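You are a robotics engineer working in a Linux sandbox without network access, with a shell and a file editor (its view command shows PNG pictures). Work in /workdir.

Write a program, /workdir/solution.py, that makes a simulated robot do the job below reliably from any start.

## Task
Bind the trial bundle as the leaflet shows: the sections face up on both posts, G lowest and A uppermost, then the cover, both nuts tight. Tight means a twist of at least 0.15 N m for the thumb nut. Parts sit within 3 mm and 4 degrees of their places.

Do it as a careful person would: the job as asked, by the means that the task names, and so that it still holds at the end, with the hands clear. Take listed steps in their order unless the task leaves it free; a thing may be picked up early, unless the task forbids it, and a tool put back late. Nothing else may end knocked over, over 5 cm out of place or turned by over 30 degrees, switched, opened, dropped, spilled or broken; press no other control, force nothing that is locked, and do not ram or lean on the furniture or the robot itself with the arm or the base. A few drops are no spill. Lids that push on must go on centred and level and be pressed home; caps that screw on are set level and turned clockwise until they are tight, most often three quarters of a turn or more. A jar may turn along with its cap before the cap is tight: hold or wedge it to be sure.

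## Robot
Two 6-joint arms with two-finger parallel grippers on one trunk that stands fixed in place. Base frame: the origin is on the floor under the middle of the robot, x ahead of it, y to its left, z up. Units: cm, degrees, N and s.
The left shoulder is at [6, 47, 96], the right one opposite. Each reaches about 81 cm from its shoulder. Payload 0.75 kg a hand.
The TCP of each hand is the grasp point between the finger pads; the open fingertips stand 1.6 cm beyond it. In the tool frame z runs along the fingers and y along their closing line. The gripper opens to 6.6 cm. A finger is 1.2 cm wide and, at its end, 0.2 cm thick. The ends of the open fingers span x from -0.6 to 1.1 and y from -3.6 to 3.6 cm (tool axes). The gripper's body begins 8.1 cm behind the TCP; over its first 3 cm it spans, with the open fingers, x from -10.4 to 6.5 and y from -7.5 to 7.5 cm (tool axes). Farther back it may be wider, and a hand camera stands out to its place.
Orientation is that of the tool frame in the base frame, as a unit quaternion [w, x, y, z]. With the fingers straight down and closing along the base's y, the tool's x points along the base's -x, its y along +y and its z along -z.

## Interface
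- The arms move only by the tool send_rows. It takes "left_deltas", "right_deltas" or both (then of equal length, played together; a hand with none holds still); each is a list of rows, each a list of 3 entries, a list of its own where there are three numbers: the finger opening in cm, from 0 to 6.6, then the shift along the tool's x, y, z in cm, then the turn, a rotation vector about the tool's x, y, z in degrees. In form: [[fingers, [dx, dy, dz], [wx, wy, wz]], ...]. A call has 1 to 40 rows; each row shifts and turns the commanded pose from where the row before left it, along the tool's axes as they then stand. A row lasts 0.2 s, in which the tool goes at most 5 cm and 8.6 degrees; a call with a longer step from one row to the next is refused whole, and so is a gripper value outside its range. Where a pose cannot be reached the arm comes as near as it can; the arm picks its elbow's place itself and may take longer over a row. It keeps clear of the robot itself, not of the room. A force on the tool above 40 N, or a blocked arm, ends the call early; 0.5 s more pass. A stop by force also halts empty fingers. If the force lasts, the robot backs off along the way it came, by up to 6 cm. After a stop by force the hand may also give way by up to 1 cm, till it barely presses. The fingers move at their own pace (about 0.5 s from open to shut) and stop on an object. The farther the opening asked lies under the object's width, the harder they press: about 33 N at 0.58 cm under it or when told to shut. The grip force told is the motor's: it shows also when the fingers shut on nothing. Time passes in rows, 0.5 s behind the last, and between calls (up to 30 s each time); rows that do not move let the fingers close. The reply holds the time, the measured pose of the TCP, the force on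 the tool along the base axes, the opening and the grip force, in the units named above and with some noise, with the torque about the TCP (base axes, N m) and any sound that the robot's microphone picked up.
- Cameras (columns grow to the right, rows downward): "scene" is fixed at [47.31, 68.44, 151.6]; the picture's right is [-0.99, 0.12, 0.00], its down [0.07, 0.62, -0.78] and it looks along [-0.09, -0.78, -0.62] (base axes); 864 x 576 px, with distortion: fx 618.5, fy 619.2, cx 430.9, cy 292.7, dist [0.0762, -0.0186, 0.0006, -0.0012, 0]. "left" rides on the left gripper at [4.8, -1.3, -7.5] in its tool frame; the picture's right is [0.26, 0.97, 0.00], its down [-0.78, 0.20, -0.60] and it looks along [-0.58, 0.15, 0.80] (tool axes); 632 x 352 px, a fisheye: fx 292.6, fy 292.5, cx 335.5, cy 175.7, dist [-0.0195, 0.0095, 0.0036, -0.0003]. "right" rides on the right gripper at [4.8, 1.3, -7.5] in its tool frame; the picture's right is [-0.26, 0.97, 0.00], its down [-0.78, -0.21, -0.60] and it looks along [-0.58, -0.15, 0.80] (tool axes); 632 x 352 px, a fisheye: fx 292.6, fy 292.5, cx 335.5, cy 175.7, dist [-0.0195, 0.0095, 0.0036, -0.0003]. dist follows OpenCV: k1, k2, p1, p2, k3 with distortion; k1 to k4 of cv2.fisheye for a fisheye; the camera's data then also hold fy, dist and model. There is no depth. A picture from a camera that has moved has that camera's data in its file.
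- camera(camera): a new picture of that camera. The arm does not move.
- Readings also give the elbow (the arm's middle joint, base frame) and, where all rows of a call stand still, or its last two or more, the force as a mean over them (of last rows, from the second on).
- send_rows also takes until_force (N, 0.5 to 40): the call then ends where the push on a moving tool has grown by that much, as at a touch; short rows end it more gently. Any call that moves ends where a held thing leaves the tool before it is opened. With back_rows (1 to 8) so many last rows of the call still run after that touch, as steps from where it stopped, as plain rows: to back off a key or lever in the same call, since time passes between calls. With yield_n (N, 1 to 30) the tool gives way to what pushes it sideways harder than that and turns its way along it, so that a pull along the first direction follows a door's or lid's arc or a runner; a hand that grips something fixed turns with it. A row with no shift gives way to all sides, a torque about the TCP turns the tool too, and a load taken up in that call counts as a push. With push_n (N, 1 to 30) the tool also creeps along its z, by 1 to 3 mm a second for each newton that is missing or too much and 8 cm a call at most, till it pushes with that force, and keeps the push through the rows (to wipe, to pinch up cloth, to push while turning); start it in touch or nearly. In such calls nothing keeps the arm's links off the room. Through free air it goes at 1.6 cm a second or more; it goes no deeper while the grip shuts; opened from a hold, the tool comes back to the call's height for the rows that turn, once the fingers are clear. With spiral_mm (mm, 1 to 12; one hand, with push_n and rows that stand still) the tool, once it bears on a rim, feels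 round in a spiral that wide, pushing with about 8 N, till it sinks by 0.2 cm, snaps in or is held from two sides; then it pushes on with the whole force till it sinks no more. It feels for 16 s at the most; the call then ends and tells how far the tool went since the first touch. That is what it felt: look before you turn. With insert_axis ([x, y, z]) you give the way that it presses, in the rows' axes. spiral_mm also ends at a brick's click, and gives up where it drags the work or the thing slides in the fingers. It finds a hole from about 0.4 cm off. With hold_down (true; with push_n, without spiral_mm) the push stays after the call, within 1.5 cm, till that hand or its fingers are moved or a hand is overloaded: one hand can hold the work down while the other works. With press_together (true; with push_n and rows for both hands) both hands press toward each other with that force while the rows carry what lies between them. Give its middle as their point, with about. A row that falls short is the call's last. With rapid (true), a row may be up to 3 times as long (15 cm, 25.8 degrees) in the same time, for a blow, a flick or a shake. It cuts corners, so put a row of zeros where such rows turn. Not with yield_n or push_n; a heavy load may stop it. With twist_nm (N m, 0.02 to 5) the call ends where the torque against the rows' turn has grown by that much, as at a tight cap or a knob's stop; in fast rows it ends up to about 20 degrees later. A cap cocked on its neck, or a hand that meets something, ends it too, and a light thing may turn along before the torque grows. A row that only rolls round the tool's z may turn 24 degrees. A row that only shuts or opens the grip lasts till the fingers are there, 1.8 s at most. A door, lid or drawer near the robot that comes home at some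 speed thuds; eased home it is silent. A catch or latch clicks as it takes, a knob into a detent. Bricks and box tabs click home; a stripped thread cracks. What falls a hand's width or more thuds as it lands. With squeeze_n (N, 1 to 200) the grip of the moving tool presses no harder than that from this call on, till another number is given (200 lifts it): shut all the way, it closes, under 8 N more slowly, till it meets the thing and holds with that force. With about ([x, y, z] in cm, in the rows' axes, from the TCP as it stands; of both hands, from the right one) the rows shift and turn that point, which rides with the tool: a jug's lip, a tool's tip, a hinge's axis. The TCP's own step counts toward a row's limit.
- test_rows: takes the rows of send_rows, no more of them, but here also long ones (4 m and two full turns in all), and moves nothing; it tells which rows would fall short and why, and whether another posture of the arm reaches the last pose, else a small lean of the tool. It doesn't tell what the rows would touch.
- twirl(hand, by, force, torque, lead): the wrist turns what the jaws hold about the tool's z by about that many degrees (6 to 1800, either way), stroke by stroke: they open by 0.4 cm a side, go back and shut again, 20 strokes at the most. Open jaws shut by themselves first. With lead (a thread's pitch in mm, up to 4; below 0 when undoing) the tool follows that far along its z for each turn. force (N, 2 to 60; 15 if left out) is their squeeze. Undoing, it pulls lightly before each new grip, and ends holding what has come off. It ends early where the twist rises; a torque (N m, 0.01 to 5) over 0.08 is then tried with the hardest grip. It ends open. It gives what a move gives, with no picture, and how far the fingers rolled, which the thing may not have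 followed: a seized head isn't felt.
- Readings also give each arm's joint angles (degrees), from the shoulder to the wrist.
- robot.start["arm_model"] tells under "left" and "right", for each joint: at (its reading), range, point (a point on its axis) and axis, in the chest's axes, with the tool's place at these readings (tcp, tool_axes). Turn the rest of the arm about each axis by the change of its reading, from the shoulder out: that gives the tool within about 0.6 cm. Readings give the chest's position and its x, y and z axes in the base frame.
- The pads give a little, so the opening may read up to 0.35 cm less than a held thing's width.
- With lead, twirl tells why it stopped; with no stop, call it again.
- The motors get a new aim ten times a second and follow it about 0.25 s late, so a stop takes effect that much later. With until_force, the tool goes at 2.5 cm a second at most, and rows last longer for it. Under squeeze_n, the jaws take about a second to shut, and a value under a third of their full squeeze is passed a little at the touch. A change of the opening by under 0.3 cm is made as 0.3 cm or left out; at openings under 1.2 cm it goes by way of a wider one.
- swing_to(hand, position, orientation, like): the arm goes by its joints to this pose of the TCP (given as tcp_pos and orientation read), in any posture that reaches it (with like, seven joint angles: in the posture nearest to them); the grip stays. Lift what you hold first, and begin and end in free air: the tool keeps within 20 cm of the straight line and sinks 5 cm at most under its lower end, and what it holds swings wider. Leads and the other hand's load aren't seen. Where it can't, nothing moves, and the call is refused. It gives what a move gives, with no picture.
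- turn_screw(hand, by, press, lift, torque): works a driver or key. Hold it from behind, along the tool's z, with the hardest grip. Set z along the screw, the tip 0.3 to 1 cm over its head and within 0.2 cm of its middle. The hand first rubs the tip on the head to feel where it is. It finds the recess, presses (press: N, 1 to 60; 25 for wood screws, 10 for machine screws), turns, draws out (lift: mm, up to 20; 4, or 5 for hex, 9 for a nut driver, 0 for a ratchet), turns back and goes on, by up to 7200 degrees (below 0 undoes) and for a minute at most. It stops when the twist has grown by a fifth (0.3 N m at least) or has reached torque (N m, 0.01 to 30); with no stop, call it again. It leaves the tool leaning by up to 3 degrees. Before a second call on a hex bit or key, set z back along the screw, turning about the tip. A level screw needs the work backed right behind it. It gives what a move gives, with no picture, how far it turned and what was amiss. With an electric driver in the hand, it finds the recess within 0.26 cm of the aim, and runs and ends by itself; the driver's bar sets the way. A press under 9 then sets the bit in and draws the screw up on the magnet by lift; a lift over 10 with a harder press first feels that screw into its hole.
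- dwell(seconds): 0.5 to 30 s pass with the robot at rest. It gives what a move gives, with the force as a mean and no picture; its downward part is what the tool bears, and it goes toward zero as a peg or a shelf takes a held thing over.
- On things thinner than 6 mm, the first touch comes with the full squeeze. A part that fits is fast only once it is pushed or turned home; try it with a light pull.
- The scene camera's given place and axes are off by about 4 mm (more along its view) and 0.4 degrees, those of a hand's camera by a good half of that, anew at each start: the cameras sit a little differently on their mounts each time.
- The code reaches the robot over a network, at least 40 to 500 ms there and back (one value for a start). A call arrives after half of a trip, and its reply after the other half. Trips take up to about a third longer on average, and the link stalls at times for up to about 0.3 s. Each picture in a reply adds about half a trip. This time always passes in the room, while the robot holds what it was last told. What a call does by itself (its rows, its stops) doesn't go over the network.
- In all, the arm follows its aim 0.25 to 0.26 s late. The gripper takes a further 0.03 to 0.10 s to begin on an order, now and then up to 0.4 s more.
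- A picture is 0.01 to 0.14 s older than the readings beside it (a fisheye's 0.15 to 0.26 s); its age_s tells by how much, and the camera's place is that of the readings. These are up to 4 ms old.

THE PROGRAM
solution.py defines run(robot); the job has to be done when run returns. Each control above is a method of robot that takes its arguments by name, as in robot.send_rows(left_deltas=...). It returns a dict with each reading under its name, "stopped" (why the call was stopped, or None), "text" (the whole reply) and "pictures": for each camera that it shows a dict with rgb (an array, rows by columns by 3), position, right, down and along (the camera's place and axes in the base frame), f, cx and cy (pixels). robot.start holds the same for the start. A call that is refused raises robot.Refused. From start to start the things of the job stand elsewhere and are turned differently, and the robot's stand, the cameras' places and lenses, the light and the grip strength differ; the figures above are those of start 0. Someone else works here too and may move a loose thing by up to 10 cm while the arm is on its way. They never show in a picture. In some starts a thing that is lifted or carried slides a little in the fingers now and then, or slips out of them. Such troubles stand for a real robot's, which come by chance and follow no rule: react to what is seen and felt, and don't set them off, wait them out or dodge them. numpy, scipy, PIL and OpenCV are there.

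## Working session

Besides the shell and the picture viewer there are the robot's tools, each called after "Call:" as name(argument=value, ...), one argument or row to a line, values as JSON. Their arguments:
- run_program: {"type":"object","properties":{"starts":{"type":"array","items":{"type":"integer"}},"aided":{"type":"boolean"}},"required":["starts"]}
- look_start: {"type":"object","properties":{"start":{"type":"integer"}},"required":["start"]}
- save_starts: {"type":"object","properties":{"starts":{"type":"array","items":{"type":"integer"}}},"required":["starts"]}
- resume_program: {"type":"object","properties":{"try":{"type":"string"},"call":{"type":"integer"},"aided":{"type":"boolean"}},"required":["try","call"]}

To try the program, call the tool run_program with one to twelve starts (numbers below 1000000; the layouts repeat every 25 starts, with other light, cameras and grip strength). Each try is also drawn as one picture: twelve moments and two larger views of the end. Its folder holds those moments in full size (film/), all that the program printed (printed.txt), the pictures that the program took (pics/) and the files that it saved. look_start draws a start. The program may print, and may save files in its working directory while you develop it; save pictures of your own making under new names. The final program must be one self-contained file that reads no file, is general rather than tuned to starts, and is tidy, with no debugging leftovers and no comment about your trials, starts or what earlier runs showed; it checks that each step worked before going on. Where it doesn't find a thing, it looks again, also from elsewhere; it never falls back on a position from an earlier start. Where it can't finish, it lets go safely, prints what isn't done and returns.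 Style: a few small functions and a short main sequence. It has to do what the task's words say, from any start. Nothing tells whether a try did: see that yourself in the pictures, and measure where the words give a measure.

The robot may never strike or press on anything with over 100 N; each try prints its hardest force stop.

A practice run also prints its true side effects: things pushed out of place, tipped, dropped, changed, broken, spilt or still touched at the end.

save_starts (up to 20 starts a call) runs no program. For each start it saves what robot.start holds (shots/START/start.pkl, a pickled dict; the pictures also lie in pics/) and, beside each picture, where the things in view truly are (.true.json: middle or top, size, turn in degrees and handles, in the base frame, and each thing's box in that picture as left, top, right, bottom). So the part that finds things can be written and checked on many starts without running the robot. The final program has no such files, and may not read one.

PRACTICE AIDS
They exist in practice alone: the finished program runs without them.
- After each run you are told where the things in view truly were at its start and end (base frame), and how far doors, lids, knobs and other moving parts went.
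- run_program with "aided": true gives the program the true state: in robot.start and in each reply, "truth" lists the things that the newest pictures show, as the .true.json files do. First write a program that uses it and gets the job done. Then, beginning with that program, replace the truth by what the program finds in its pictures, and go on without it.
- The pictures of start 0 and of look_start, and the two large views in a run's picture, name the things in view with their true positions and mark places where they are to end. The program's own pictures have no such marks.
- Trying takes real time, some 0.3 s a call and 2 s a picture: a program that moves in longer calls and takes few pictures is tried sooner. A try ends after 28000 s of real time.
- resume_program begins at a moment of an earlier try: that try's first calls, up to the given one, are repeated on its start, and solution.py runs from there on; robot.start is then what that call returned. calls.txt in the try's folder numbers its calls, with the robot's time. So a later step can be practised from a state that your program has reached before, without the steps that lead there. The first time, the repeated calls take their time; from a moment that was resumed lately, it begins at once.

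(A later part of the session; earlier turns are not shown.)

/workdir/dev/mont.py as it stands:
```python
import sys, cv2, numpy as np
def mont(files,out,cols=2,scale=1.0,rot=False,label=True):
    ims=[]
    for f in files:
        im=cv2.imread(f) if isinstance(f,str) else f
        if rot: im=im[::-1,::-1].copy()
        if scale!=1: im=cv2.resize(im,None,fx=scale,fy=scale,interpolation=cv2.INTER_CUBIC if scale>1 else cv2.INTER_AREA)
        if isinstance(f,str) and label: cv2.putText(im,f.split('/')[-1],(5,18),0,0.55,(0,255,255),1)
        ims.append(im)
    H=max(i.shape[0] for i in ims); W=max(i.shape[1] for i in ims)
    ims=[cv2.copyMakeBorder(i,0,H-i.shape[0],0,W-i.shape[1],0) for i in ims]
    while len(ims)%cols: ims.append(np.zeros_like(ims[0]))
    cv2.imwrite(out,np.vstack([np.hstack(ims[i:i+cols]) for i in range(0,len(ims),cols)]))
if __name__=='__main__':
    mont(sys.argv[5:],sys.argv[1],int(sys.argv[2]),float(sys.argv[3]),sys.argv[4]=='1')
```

Call:
run_program(
  starts=[699,700,701,702,703,704,705,706,707,708,709,710],
)

```text
start 699: the program ran to its end; ended at 1639 s after 846 calls; force stops 0; side effects: none; picture: runs/071_start699/film.png
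truly, at the start (base frame, cm): costs section middle [45.5, 5.8, 83.5], turned 169.0 degrees; exhibits section middle [50.3, -44.5, 83.5], turned -33.0 degrees; letters section middle [47.7, 16.6, 83.5], turned 169.0 degrees; reports section middle [44.3, -53.8, 83.5], turned -33.0 degrees; statements section middle [44.4, 0.4, 83.5], turned 169.0 degrees; orders section middle [47.3, -49.2, 83.5], turned -33.0 degrees; pleadings section middle [46.6, 11.2, 83.5], turned 169.0 degrees; front cover middle [41.3, -58.4, 83.1], turned -33.0 degrees; thumb nut middle [22.5, -33.6, 74.6], turned 172.0 degrees; thumb nut middle [23.6, -29.0, 74.6], turned -52.0 degrees; back board middle [43.5, -20.0, 82.7], turned -90.0 degrees; paper sorter middle [46.0, 8.5, 76.5], turned -101.0 degrees; leaflet middle [73.5, -19.9, 87.3], turned -82.0 degrees; paper sorter middle [45.8, -51.5, 76.5], turned -123.0 degrees
truly, at the end (base frame, cm): costs section middle [42.9, -20.0, 80.5], turned -90.0 degrees; exhibits section middle [42.9, -19.8, 81.0], turned -90.0 degrees; letters section middle [42.9, -19.8, 81.5], turned -90.0 degrees; reports section middle [42.9, -19.9, 82.2], turned -90.0 degrees; statements section middle [42.9, -20.0, 82.8], turned -90.0 degrees; orders section middle [42.9, -19.9, 83.4], turned -90.0 degrees; pleadings section middle [42.9, -19.9, 83.8], turned -90.0 degrees; front cover middle [43.6, -19.8, 84.2], turned -90.0 degrees; thumb nut middle [49.8, -23.9, 84.9], turned -27.0 degrees; thumb nut middle [49.8, -15.9, 84.9], turned 41.0 degrees
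The bundle is bound.

start 700: the program ran to its end; ended at 1797 s after 1083 calls; force stops 0; side effects: none; picture: runs/071_start700/film.png
truly, at the start (base frame, cm): costs section middle [42.5, 14.3, 83.5], turned -165.0 degrees; exhibits section middle [57.6, -33.9, 83.5], turned -24.0 degrees; letters section middle [39.7, 24.9, 83.5], turned -165.0 degrees; reports section middle [53.1, -43.9, 83.5], turned -24.0 degrees; statements section middle [43.9, 8.9, 83.5], turned -165.0 degrees; orders section middle [55.4, -38.9, 83.5], turned -24.0 degrees; pleadings section middle [41.1, 19.6, 83.5], turned -165.0 degrees; front cover middle [50.9, -49.0, 83.1], turned -24.0 degrees; thumb nut middle [38.1, -22.7, 74.6], turned 101.0 degrees; paper sorter middle [41.8, 16.9, 76.5], turned -75.0 degrees; paper sorter middle [54.3, -41.4, 76.5], turned -114.0 degrees; back board middle [53.5, -10.0, 82.7], turned -90.0 degrees
truly, at the end (base frame, cm): costs section middle [52.8, -10.0, 80.4], turned -90.0 degrees; exhibits section middle [52.8, -9.9, 80.9], turned -90.0 degrees; letters section middle [52.8, -10.0, 81.5], turned -90.0 degrees; reports section middle [52.8, -9.9, 82.2], turned -90.0 degrees; statements section middle [52.8, -10.0, 82.8], turned -91.0 degrees; orders section middle [52.8, -10.0, 83.4], turned -90.0 degrees; pleadings section middle [52.8, -10.0, 83.8], turned -90.0 degrees; front cover middle [53.6, -9.9, 84.2], turned -91.0 degrees; thumb nut middle [59.7, -14.0, 84.9], turned -1.0 degrees; thumb nut middle [59.7, -6.0, 84.9], turned 18.0 degrees
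The bundle is bound.

start 701: the program ran to its end; ended at 1507 s after 827 calls; force stops 0; side effects: none; picture: runs/071_start701/film.png
truly, at the start (base frame, cm): costs section middle [40.8, 3.5, 83.5], turned -153.0 degrees; exhibits section middle [44.3, -49.7, 83.5], turned -18.0 degrees; letters section middle [35.9, 13.3, 83.5], turned -153.0 degrees; reports section middle [40.9, -60.2, 83.5], turned -18.0 degrees; statements section middle [43.3, -1.4, 83.5], turned -153.0 degrees; orders section middle [42.6, -55.0, 83.5], turned -18.0 degrees; pleadings section middle [38.4, 8.4, 83.5], turned -153.0 degrees; front cover middle [39.2, -65.5, 83.1], turned -18.0 degrees; thumb nut middle [38.7, -16.4, 74.6], turned -33.0 degrees; thumb nut middle [37.8, -30.5, 74.6], turned -178.0 degrees; paper sorter middle [39.6, 5.9, 76.5], turned -63.0 degrees; back board middle [48.5, -25.0, 82.7], turned -90.0 degrees
truly, at the end (base frame, cm): costs section middle [47.9, -24.9, 80.5], turned -90.0 degrees; exhibits section middle [47.9, -24.9, 81.0], turned -90.0 degrees; letters section middle [47.9, -24.9, 81.5], turned -90.0 degrees; reports section middle [47.9, -24.8, 82.2], turned -90.0 degrees; statements section middle [47.9, -24.8, 82.8], turned -90.0 degrees; orders section middle [47.9, -24.8, 83.4], turned -90.0 degrees; pleadings section middle [48.0, -24.8, 83.8], turned -90.0 degrees; front cover middle [48.7, -24.9, 84.2], turned -90.0 degrees; thumb nut middle [54.8, -28.9, 84.9], turned -76.0 degrees; thumb nut middle [54.8, -20.9, 84.9], turned 114.0 degrees
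The bundle is bound.

start 702: the program ran to its end; ended at 1724 s after 927 calls; force stops 0; side effects: none; picture: runs/071_start702/film.png
truly, at the start (base frame, cm): costs section middle [45.7, 8.5, 83.5], turned -164.0 degrees; exhibits section middle [41.9, -36.2, 83.5], turned -11.0 degrees; letters section middle [42.6, 19.1, 83.5], turned -164.0 degrees; reports section middle [39.7, -47.0, 83.5], turned -11.0 degrees; statements section middle [47.2, 3.2, 83.5], turned -164.0 degrees; orders section middle [40.8, -41.6, 83.5], turned -11.0 degrees; pleadings section middle [44.2, 13.8, 83.5], turned -164.0 degrees; front cover middle [38.6, -52.4, 83.1], turned -11.0 degrees; thumb nut middle [40.4, -6.1, 74.6], turned -70.0 degrees; thumb nut middle [40.5, -21.3, 74.6], turned -74.0 degrees; back board middle [53.5, -20.0, 82.7], turned -90.0 degrees; paper sorter middle [44.9, 11.2, 76.5], turned -74.0 degrees; paper sorter middle [40.3, -44.3, 76.5], turned -101.0 degrees
truly, at the end (base frame, cm): costs section middle [52.8, -19.9, 80.4], turned -91.0 degrees; exhibits section middle [52.9, -19.9, 80.9], turned -91.0 degrees; letters section middle [52.8, -20.0, 81.5], turned -90.0 degrees; reports section middle [52.8, -20.0, 82.2], turned -90.0 degrees; statements section middle [52.8, -20.0, 82.8], turned -90.0 degrees; orders section middle [52.8, -20.0, 83.4], turned -90.0 degrees; pleadings section middle [52.9, -20.0, 83.8], turned -90.0 degrees; front cover middle [53.6, -19.9, 84.2], turned -90.0 degrees; thumb nut middle [59.7, -24.0, 84.9], turned -66.0 degrees; thumb nut middle [59.8, -16.0, 84.9], turned 153.0 degrees
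The bundle is bound.

start 703: the program ran to its end; ended at 1739 s after 928 calls; force stops 0; side effects: none; picture: runs/071_start703/film.png
truly, at the start (base frame, cm): costs section middle [48.0, 15.0, 83.5], turned 158.0 degrees; exhibits section middle [38.7, -34.0, 83.5], turned 30.0 degrees; letters section middle [52.1, 25.2, 83.5], turned 158.0 degrees; reports section middle [44.2, -43.5, 83.5], turned 30.0 degrees; statements section middle [46.0, 9.9, 83.5], turned 158.0 degrees; orders section middle [41.4, -38.8, 83.5], turned 30.0 degrees; pleadings section middle [50.1, 20.1, 83.5], turned 158.0 degrees; front cover middle [47.0, -48.3, 83.1], turned 30.0 degrees; thumb nut middle [31.6, -20.9, 74.6], turned 79.0 degrees; thumb nut middle [45.0, -0.3, 74.6], turned 115.0 degrees; back board middle [48.5, -15.0, 82.7], turned -90.0 degrees; paper sorter middle [49.0, 17.5, 76.5], turned -112.0 degrees; paper sorter middle [42.8, -41.2, 76.5], turned -60.0 degrees
truly, at the end (base frame, cm): costs section middle [47.9, -15.0, 80.5], turned -90.0 degrees; exhibits section middle [47.8, -15.1, 80.9], turned -90.0 degrees; letters section middle [47.8, -15.0, 81.5], turned -91.0 degrees; reports section middle [47.8, -15.0, 82.2], turned -91.0 degrees; statements section middle [47.8, -15.1, 82.8], turned -90.0 degrees; orders section middle [47.9, -15.0, 83.4], turned -90.0 degrees; pleadings section middle [47.8, -15.1, 83.8], turned -90.0 degrees; front cover middle [48.5, -15.0, 84.2], turned -91.0 degrees; thumb nut middle [54.7, -19.1, 84.9], turned -157.0 degrees; thumb nut middle [54.7, -11.1, 84.9], turned 37.0 degrees
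The bundle is bound.

start 704: the program ran to its end; ended at 1484 s after 800 calls; force stops 0; side effects: none; picture: runs/071_start704/film.png
truly, at the start (base frame, cm): costs section middle [44.4, 4.7, 83.5], turned -145.0 degrees; exhibits section middle [52.2, -45.3, 83.5], turned -35.0 degrees; letters section middle [38.1, 13.7, 83.5], turned -145.0 degrees; reports section middle [45.9, -54.3, 83.5], turned -35.0 degrees; statements section middle [47.6, 0.2, 83.5], turned -145.0 degrees; orders section middle [49.1, -49.8, 83.5], turned -35.0 degrees; pleadings section middle [41.3, 9.2, 83.5], turned -145.0 degrees; front cover middle [42.7, -58.8, 83.1], turned -35.0 degrees; thumb nut middle [31.6, -11.5, 74.6], turned -71.0 degrees; thumb nut middle [29.5, -24.7, 74.6], turned 165.0 degrees; back board middle [43.5, -20.0, 82.7], turned -90.0 degrees; paper sorter middle [42.8, 7.0, 76.5], turned -55.0 degrees
truly, at the end (base frame, cm): costs section middle [42.8, -20.0, 80.5], turned -90.0 degrees; exhibits section middle [42.7, -19.9, 81.0], turned -90.0 degrees; letters section middle [42.8, -19.9, 81.5], turned -90.0 degrees; reports section middle [42.8, -19.9, 82.2], turned -90.0 degrees; statements section middle [42.9, -19.9, 82.8], turned -90.0 degrees; orders section middle [42.8, -19.9, 83.4], turned -90.0 degrees; pleadings section middle [42.8, -20.0, 83.8], turned -90.0 degrees; front cover middle [43.6, -19.9, 84.2], turned -90.0 degrees; thumb nut middle [49.7, -23.9, 84.9], turned -114.0 degrees; thumb nut middle [49.7, -15.9, 84.9], turned 85.0 degrees
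The bundle is bound.

start 705: the program ran to its end; ended at 1543 s after 816 calls; force stops 0; side effects: none; picture: runs/071_start705/film.png
truly, at the start (base frame, cm): costs section middle [43.3, 4.8, 83.5], turned -157.0 degrees; exhibits section middle [35.0, -49.9, 83.5], turned 34.0 degrees; letters section middle [39.0, 14.9, 83.5], turned -157.0 degrees; reports section middle [41.1, -59.1, 83.5], turned 34.0 degrees; statements section middle [45.4, -0.3, 83.5], turned -157.0 degrees; orders section middle [38.0, -54.5, 83.5], turned 34.0 degrees; pleadings section middle [41.2, 9.8, 83.5], turned -157.0 degrees; front cover middle [44.1, -63.7, 83.1], turned 34.0 degrees; thumb nut middle [32.2, -13.3, 74.6], turned 69.0 degrees; thumb nut middle [37.5, -38.7, 74.6], turned 156.0 degrees; paper sorter middle [42.2, 7.3, 76.5], turned -67.0 degrees; back board middle [48.5, -25.0, 82.7], turned -90.0 degrees
truly, at the end (base frame, cm): costs section middle [47.8, -25.1, 80.5], turned -90.0 degrees; exhibits section middle [47.7, -25.1, 81.0], turned -90.0 degrees; letters section middle [47.8, -25.1, 81.5], turned -90.0 degrees; reports section middle [47.7, -25.0, 82.2], turned -90.0 degrees; statements section middle [47.7, -25.1, 82.8], turned -90.0 degrees; orders section middle [47.8, -25.0, 83.4], turned -90.0 degrees; pleadings section middle [47.8, -25.0, 83.8], turned -90.0 degrees; front cover middle [48.5, -25.0, 84.2], turned -90.0 degrees; thumb nut middle [54.7, -29.1, 84.9], turned -132.0 degrees; thumb nut middle [54.7, -21.1, 84.9], turned -86.0 degrees
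The bundle is bound.

start 706: the program ran to its end; ended at 1605 s after 758 calls; force stops 0; side effects: none; picture: runs/071_start706/film.png
truly, at the start (base frame, cm): costs section middle [40.3, 3.9, 83.5], turned -149.0 degrees; exhibits section middle [51.3, -43.1, 83.5], turned -2.0 degrees; letters section middle [34.6, 13.3, 83.5], turned -149.0 degrees; reports section middle [51.1, -54.1, 83.5], turned -2.0 degrees; statements section middle [43.2, -0.8, 83.5], turned -149.0 degrees; orders section middle [51.2, -48.6, 83.5], turned -2.0 degrees; pleadings section middle [37.5, 8.6, 83.5], turned -149.0 degrees; front cover middle [50.9, -59.6, 83.1], turned -2.0 degrees; thumb nut middle [38.1, -23.7, 74.6], turned 37.0 degrees; thumb nut middle [37.6, -36.0, 74.6], turned 97.0 degrees; back board middle [48.5, -25.0, 82.7], turned -90.0 degrees; paper sorter middle [38.9, 6.2, 76.5], turned -59.0 degrees; paper sorter middle [51.1, -51.4, 76.5], turned -92.0 degrees
truly, at the end (base frame, cm): costs section middle [47.8, -24.9, 80.5], turned -90.0 degrees; exhibits section middle [47.8, -24.9, 81.0], turned -90.0 degrees; letters section middle [47.8, -24.9, 81.6], turned -90.0 degrees; reports section middle [47.8, -24.9, 82.2], turned -90.0 degrees; statements section middle [47.9, -24.9, 82.8], turned -90.0 degrees; orders section middle [47.8, -24.9, 83.4], turned -90.0 degrees; pleadings section middle [47.8, -25.0, 83.8], turned -90.0 degrees; front cover middle [48.6, -24.8, 84.2], turned -90.0 degrees; thumb nut middle [54.7, -28.9, 84.9], turned -33.0 degrees; thumb nut middle [54.7, -20.9, 84.9], turned 13.0 degrees
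The bundle is bound.

start 707: the program ran to its end; ended at 1733 s after 949 calls; force stops 0; side effects: none; picture: runs/071_start707/film.png
truly, at the start (base frame, cm): costs section middle [47.7, 2.5, 83.5], turned 167.0 degrees; exhibits section middle [41.5, -47.7, 83.5], turned -15.0 degrees; letters section middle [50.2, 13.2, 83.5], turned 167.0 degrees; reports section middle [38.7, -58.3, 83.5], turned -15.0 degrees; statements section middle [46.5, -2.9, 83.5], turned 167.0 degrees; orders section middle [40.1, -53.0, 83.5], turned -15.0 degrees; pleadings section middle [48.9, 7.8, 83.5], turned 167.0 degrees; front cover middle [37.3, -63.7, 83.1], turned -15.0 degrees; thumb nut middle [34.0, -39.5, 74.6], turned 163.0 degrees; thumb nut middle [40.5, -40.2, 74.6], turned 117.0 degrees; paper sorter middle [48.3, 5.1, 76.5], turned -103.0 degrees; back board middle [43.5, -25.0, 82.7], turned -90.0 degrees
truly, at the end (base frame, cm): costs section middle [42.8, -25.0, 80.5], turned -90.0 degrees; exhibits section middle [42.8, -24.9, 81.0], turned -90.0 degrees; letters section middle [42.8, -24.9, 81.5], turned -90.0 degrees; reports section middle [42.8, -24.9, 82.2], turned -90.0 degrees; statements section middle [42.8, -24.8, 82.8], turned -91.0 degrees; orders section middle [42.7, -24.9, 83.4], turned -90.0 degrees; pleadings section middle [42.7, -24.8, 83.8], turned -90.0 degrees; front cover middle [43.4, -24.9, 84.2], turned -90.0 degrees; thumb nut middle [49.7, -21.0, 84.9], turned 116.0 degrees; thumb nut middle [49.7, -29.0, 84.9], turned -73.0 degrees
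The bundle is bound.

start 708: the program ran to its end; ended at 1543 s after 837 calls; force stops 0; side effects: none; picture: runs/071_start708/film.png
truly, at the start (base frame, cm): costs section middle [47.2, 11.7, 83.5], turned 178.0 degrees; exhibits section middle [42.2, -37.2, 83.5], turned -10.0 degrees; letters section middle [47.7, 22.7, 83.5], turned 178.0 degrees; reports section middle [40.4, -48.1, 83.5], turned -10.0 degrees; statements section middle [47.0, 6.2, 83.5], turned 178.0 degrees; orders section middle [41.3, -42.7, 83.5], turned -10.0 degrees; pleadings section middle [47.4, 17.2, 83.5], turned 178.0 degrees; front cover middle [39.5, -53.5, 83.1], turned -10.0 degrees; thumb nut middle [36.1, -18.1, 74.6], turned -93.0 degrees; thumb nut middle [31.8, -4.4, 74.6], turned -78.0 degrees; back board middle [48.5, -15.0, 82.7], turned -90.0 degrees; paper sorter middle [47.3, 14.5, 76.5], turned -92.0 degrees; paper sorter middle [40.8, -45.4, 76.5], turned -100.0 degrees
truly, at the end (base frame, cm): costs section middle [47.9, -14.9, 80.5], turned -90.0 degrees; exhibits section middle [47.9, -14.9, 81.0], turned -90.0 degrees; letters section middle [47.9, -14.9, 81.5], turned -90.0 degrees; reports section middle [47.9, -14.9, 82.2], turned -90.0 degrees; statements section middle [47.9, -14.9, 82.8], turned -90.0 degrees; orders section middle [47.9, -14.9, 83.4], turned -90.0 degrees; pleadings section middle [47.9, -14.8, 83.8], turned -90.0 degrees; front cover middle [48.6, -14.9, 84.2], turned -90.0 degrees; thumb nut middle [54.8, -10.9, 84.9], turned 172.0 degrees; thumb nut middle [54.8, -18.9, 84.9], turned -53.0 degrees
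The bundle is bound.

start 709: the program ran to its end; ended at 1837 s after 1030 calls; force stops 0; side effects: none; picture: runs/071_start709/film.png
truly, at the start (base frame, cm): costs section middle [47.9, 8.9, 83.5], turned -179.0 degrees; exhibits section middle [40.8, -41.9, 83.5], turned -7.0 degrees; letters section middle [47.8, 19.9, 83.5], turned -179.0 degrees; reports section middle [39.5, -52.8, 83.5], turned -7.0 degrees; statements section middle [48.0, 3.4, 83.5], turned -179.0 degrees; orders section middle [40.2, -47.4, 83.5], turned -7.0 degrees; pleadings section middle [47.8, 14.4, 83.5], turned -179.0 degrees; front cover middle [38.9, -58.3, 83.1], turned -7.0 degrees; thumb nut middle [57.7, -2.6, 74.6], turned 10.0 degrees; thumb nut middle [34.7, -23.2, 74.6], turned 83.0 degrees; back board middle [53.5, -20.0, 82.7], turned -90.0 degrees; paper sorter middle [47.9, 11.7, 76.5], turned -89.0 degrees
truly, at the end (base frame, cm): costs section middle [52.8, -19.9, 80.5], turned -91.0 degrees; exhibits section middle [52.9, -20.0, 80.9], turned -90.0 degrees; letters section middle [52.9, -19.9, 81.5], turned -90.0 degrees; reports section middle [52.8, -19.9, 82.2], turned -90.0 degrees; statements section middle [52.9, -19.9, 82.8], turned -90.0 degrees; orders section middle [52.9, -19.9, 83.4], turned -90.0 degrees; pleadings section middle [52.8, -19.9, 83.8], turned -91.0 degrees; front cover middle [53.5, -19.8, 84.2], turned -91.0 degrees; thumb nut middle [59.8, -16.0, 84.9], turned 27.0 degrees; thumb nut middle [59.7, -24.0, 84.9], turned -163.0 degrees
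The bundle is bound.

start 710: the program ran to its end; ended at 1521 s after 824 calls; force stops 0; side effects: none; picture: runs/071_start710/film.png
truly, at the start (base frame, cm): costs section middle [48.8, 8.7, 83.5], turned 175.0 degrees; exhibits section middle [47.8, -44.9, 83.5], turned -31.0 degrees; letters section middle [49.8, 19.7, 83.5], turned 175.0 degrees; reports section middle [42.1, -54.3, 83.5], turned -31.0 degrees; statements section middle [48.4, 3.3, 83.5], turned 175.0 degrees; orders section middle [45.0, -49.6, 83.5], turned -31.0 degrees; pleadings section middle [49.3, 14.2, 83.5], turned 175.0 degrees; front cover middle [39.2, -59.0, 83.1], turned -31.0 degrees; thumb nut middle [30.7, -10.5, 74.6], turned -147.0 degrees; thumb nut middle [50.6, -36.4, 74.6], turned 178.0 degrees; paper sorter middle [49.1, 11.5, 76.5], turned -95.0 degrees; back board middle [43.5, -20.0, 82.7], turned -90.0 degrees
truly, at the end (base frame, cm): costs section middle [42.8, -20.1, 80.5], turned -90.0 degrees; exhibits section middle [42.8, -20.1, 81.0], turned -90.0 degrees; letters section middle [42.8, -20.0, 81.5], turned -90.0 degrees; reports section middle [42.7, -20.0, 82.2], turned -90.0 degrees; statements section middle [42.8, -20.1, 82.8], turned -90.0 degrees; orders section middle [42.8, -20.0, 83.4], turned -90.0 degrees; pleadings section middle [42.8, -20.1, 83.8], turned -90.0 degrees; front cover middle [43.5, -20.1, 84.2], turned -90.0 degrees; thumb nut middle [49.7, -24.1, 84.9], turned 159.0 degrees; thumb nut middle [49.7, -16.1, 84.9], turned 32.0 degrees
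The bundle is bound.
```

```bash
cd /workdir && cmp solution.py keep/final_070.py && echo same && python3 - <<'E'
import sys,glob,cv2; sys.path.insert(0,'dev')
from mont import mont
ims=[]
for s in range(699,711):
    im=cv2.imread(sorted(glob.glob(f'runs/071_start{s}/film/*.png'))[-1]); h,w=im.shape[:2]
    im=cv2.resize(im[int(.08*h):int(.9*h),int(.2*w):int(.9*w)],(500,380),interpolation=cv2.INTER_CUBIC)
    cv2.putText(im,str(s),(5,22),0,.8,(0,255,255),2); ims.append(im)
mont(ims,'/tmp/ends071.jpg',4)
E
for s in $(seq 699 710); do echo -n "$s pics: "; ls runs/071_start$s/pics/*.png | sed 's/.*_//; s/.png//' | cut -c1 | tr -d '\n'; echo; done; grep -n "open(\|truth\|pickle\|print(" solution.py
```

```text
same
699 pics: lrsslllrrrrllrllllllrlllllllrllllllllrlllllllrllllllllrlllllllrllllllrllllllrrrrrrrrrrrr
700 pics: lrsslllrrrrllrllllllrlllllllrllllllrlllllllrlllllllrlllllllrlllllllrllllllrrrrrrrrrrrr
701 pics: lrsslllrrrrlrlllllllrllllllllrllllllrlllllllrlllllllrlllllllrllllllrllllllrrrrrrrrrr
702 pics: lrsslllrrrrllrllllllrlllllllrllllllrlllllllrlllllllrlllllllrllllllrllllllrrrrrrrrrrrrrr
703 pics: lrsslllrrrrllrllllllrlllllllrllllllrlllllllrllllllllrllllllllrllllllrllllllllrrrrrrrrllrrrr
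704 pics: lrsslllrrrrrlrllllllrlllllllrllllllrllllllrllllllllrllllllllrlllllllllllrlllllllrrrrrrrrrr
705 pics: lrsslllrrrrlrlllllllrlllllllrllllllrllllllrlllllllrllllllllrllllllllrlllllllrrrrrrrrrrr
706 pics: lrsslllrrrrlrllllllrlllllllrllllllrllllllrllllllrlllllllllrllllllrllllllrrrrrrrrrrrr
707 pics: lrsslllrrrrllrllllllrlllllllrlllllllrlllllllrlllllllrlllllllrllllllllrlllllllrrrrrrrrrrrrrrrrrrrrr
708 pics: lrsslllrrrrllrllllllrllllllllrllllllrlllllllrllllllrlllllllrllllllrlllllllrrrrrrrrrr
709 pics: lrsslllrrrrllrllllllllllrlllllllrllllllrlllllllrllllllrlllllllrllllllrllllllrrrrrrrrllrrrr
710 pics: lrsslllrrrrllrllllllrlllllllrllllllrllllllllrllllllrllllllllrllllllrlllllllrrrrrrrrrrrrr
1839:        print("The bundle is bound.")
1842:        print(f"Stopped, as {reason}. Not in place: {', '.join(left_over)}.")
```

View /tmp/ends071.jpg

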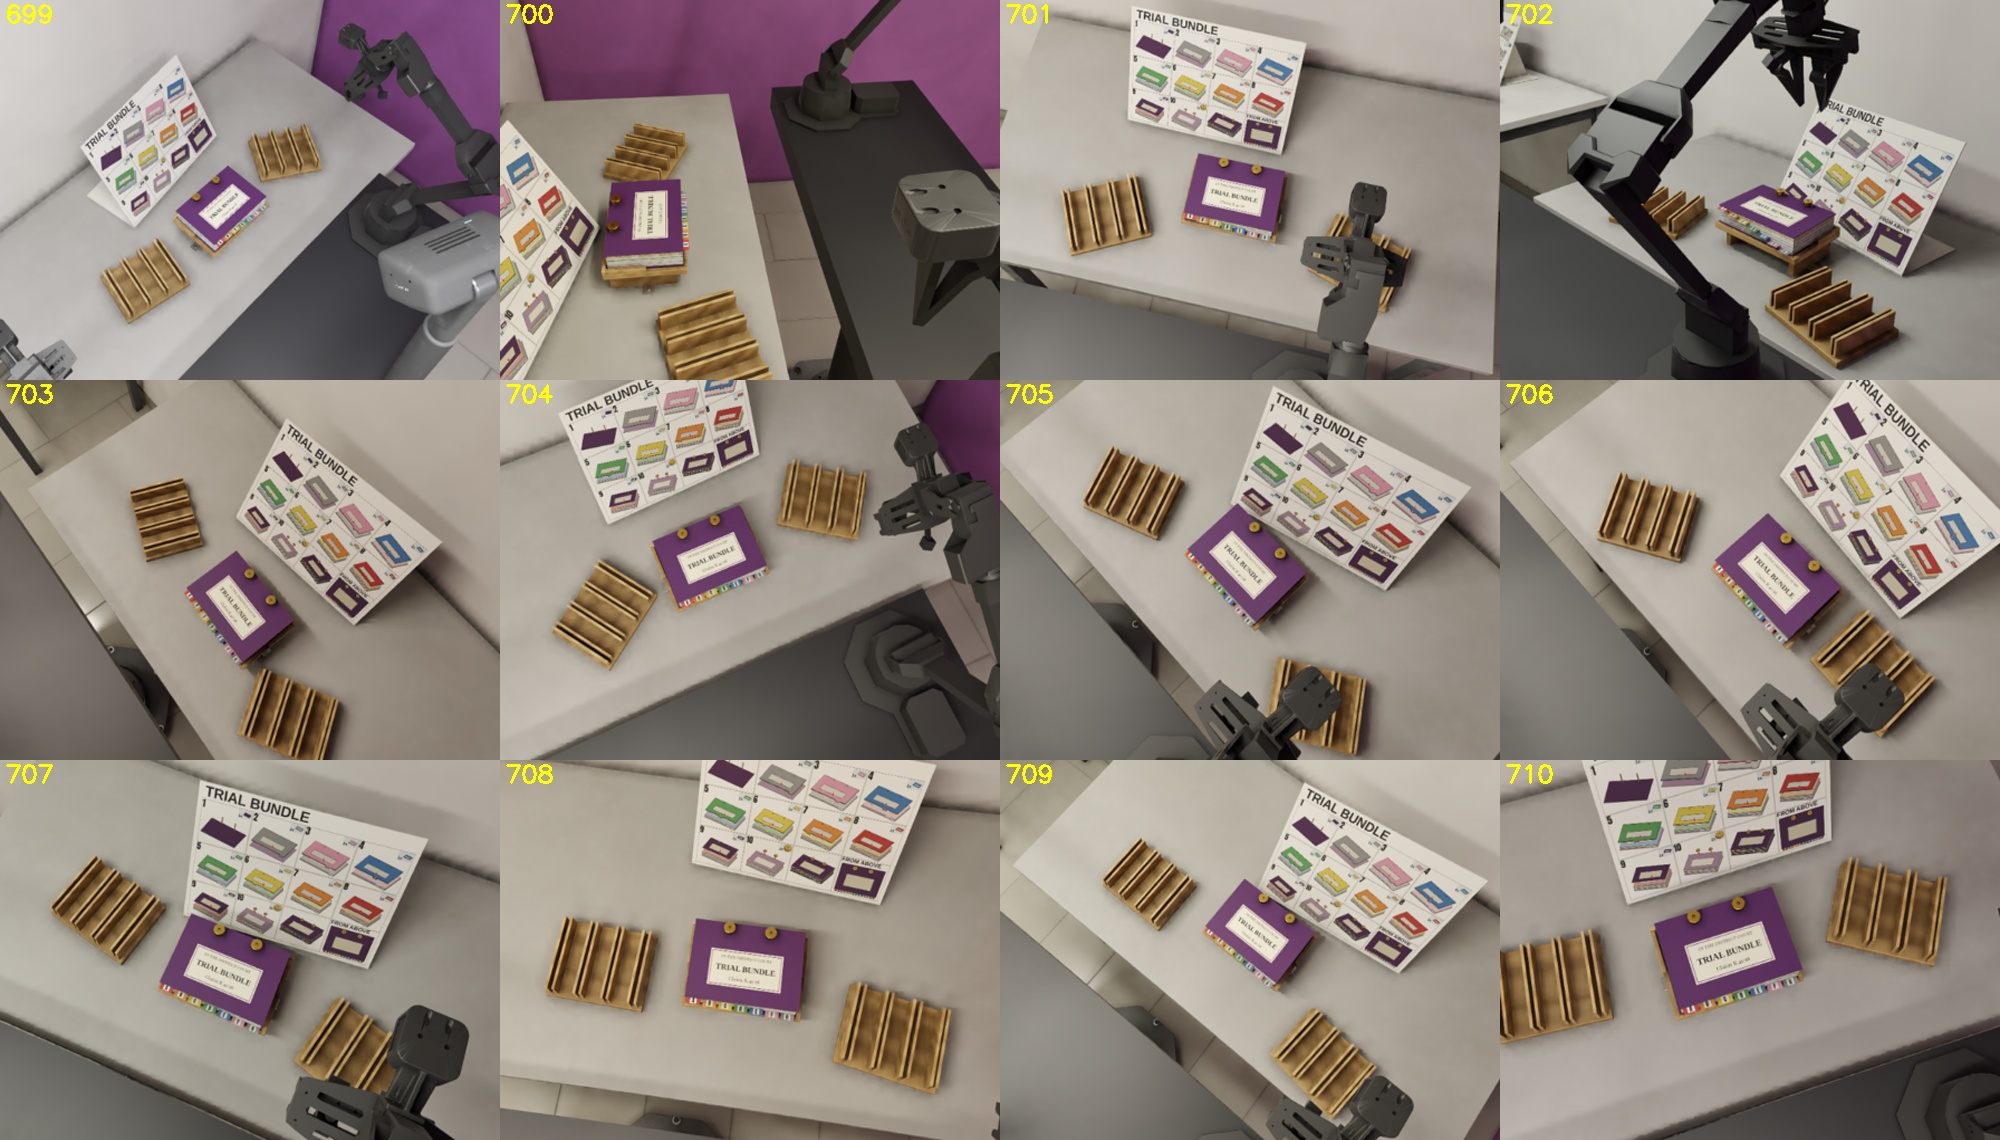

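```bash
cd /workdir && python3 - <<'E'
import sys,glob,cv2; sys.path.insert(0,'dev')
from mont import mont
def nutpics(d):
    fs=sorted(glob.glob(f'runs/{d}/pics/*.png')); k=''.join(f.split('_')[-1][0] for f in fs); i=k.index('rrrr',16)
    out=[]
    for f in fs[i:]:
        im=cv2.resize(cv2.imread(f)[20:330,130:540],None,fx=.68,fy=.68,interpolation=cv2.INTER_AREA)
        cv2.putText(im,d[-3:]+' '+f.split('/')[-1][:5],(4,16),0,.5,(0,255,255),1); out.append(im)
    return out
mont(nutpics('071_start707')+nutpics('070_start690'),'/tmp/n1.jpg',7)
mont(nutpics('071_start702')+nutpics('071_start710'),'/tmp/n2.jpg',7)
E
```

```text
(no output)
```

View /tmp/n1.jpg

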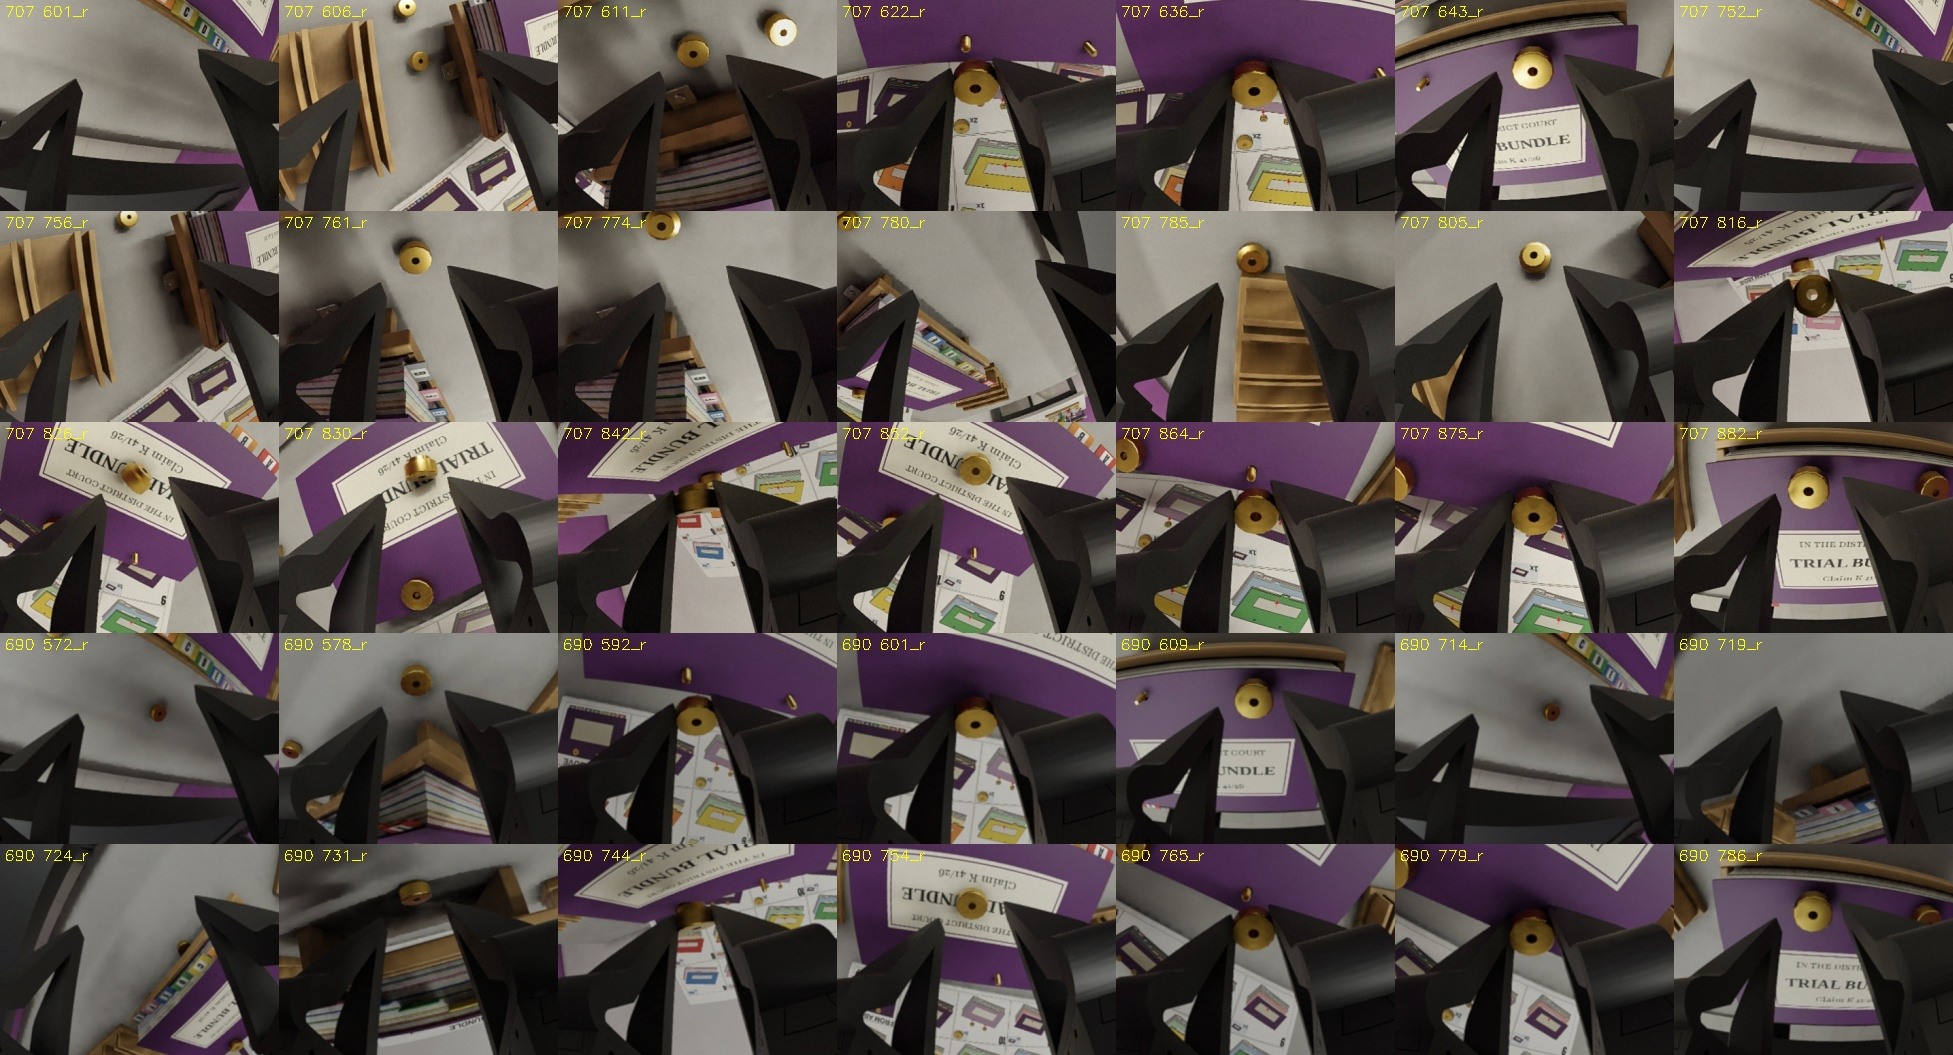

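View /tmp/n2.jpg

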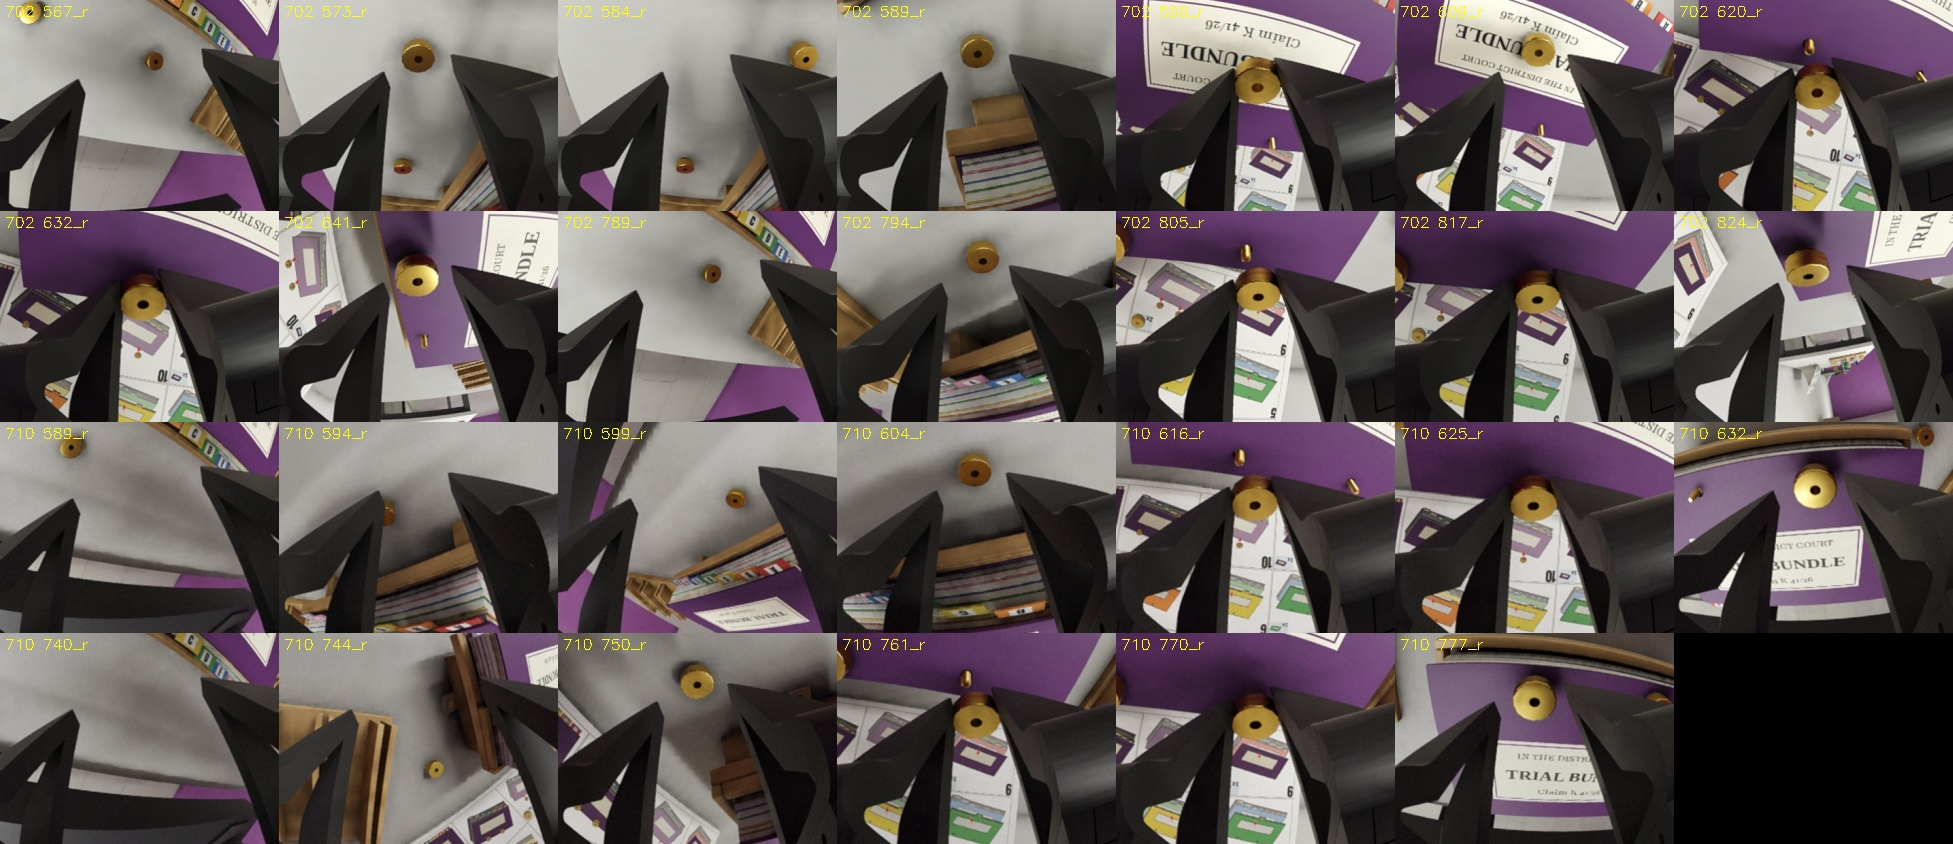

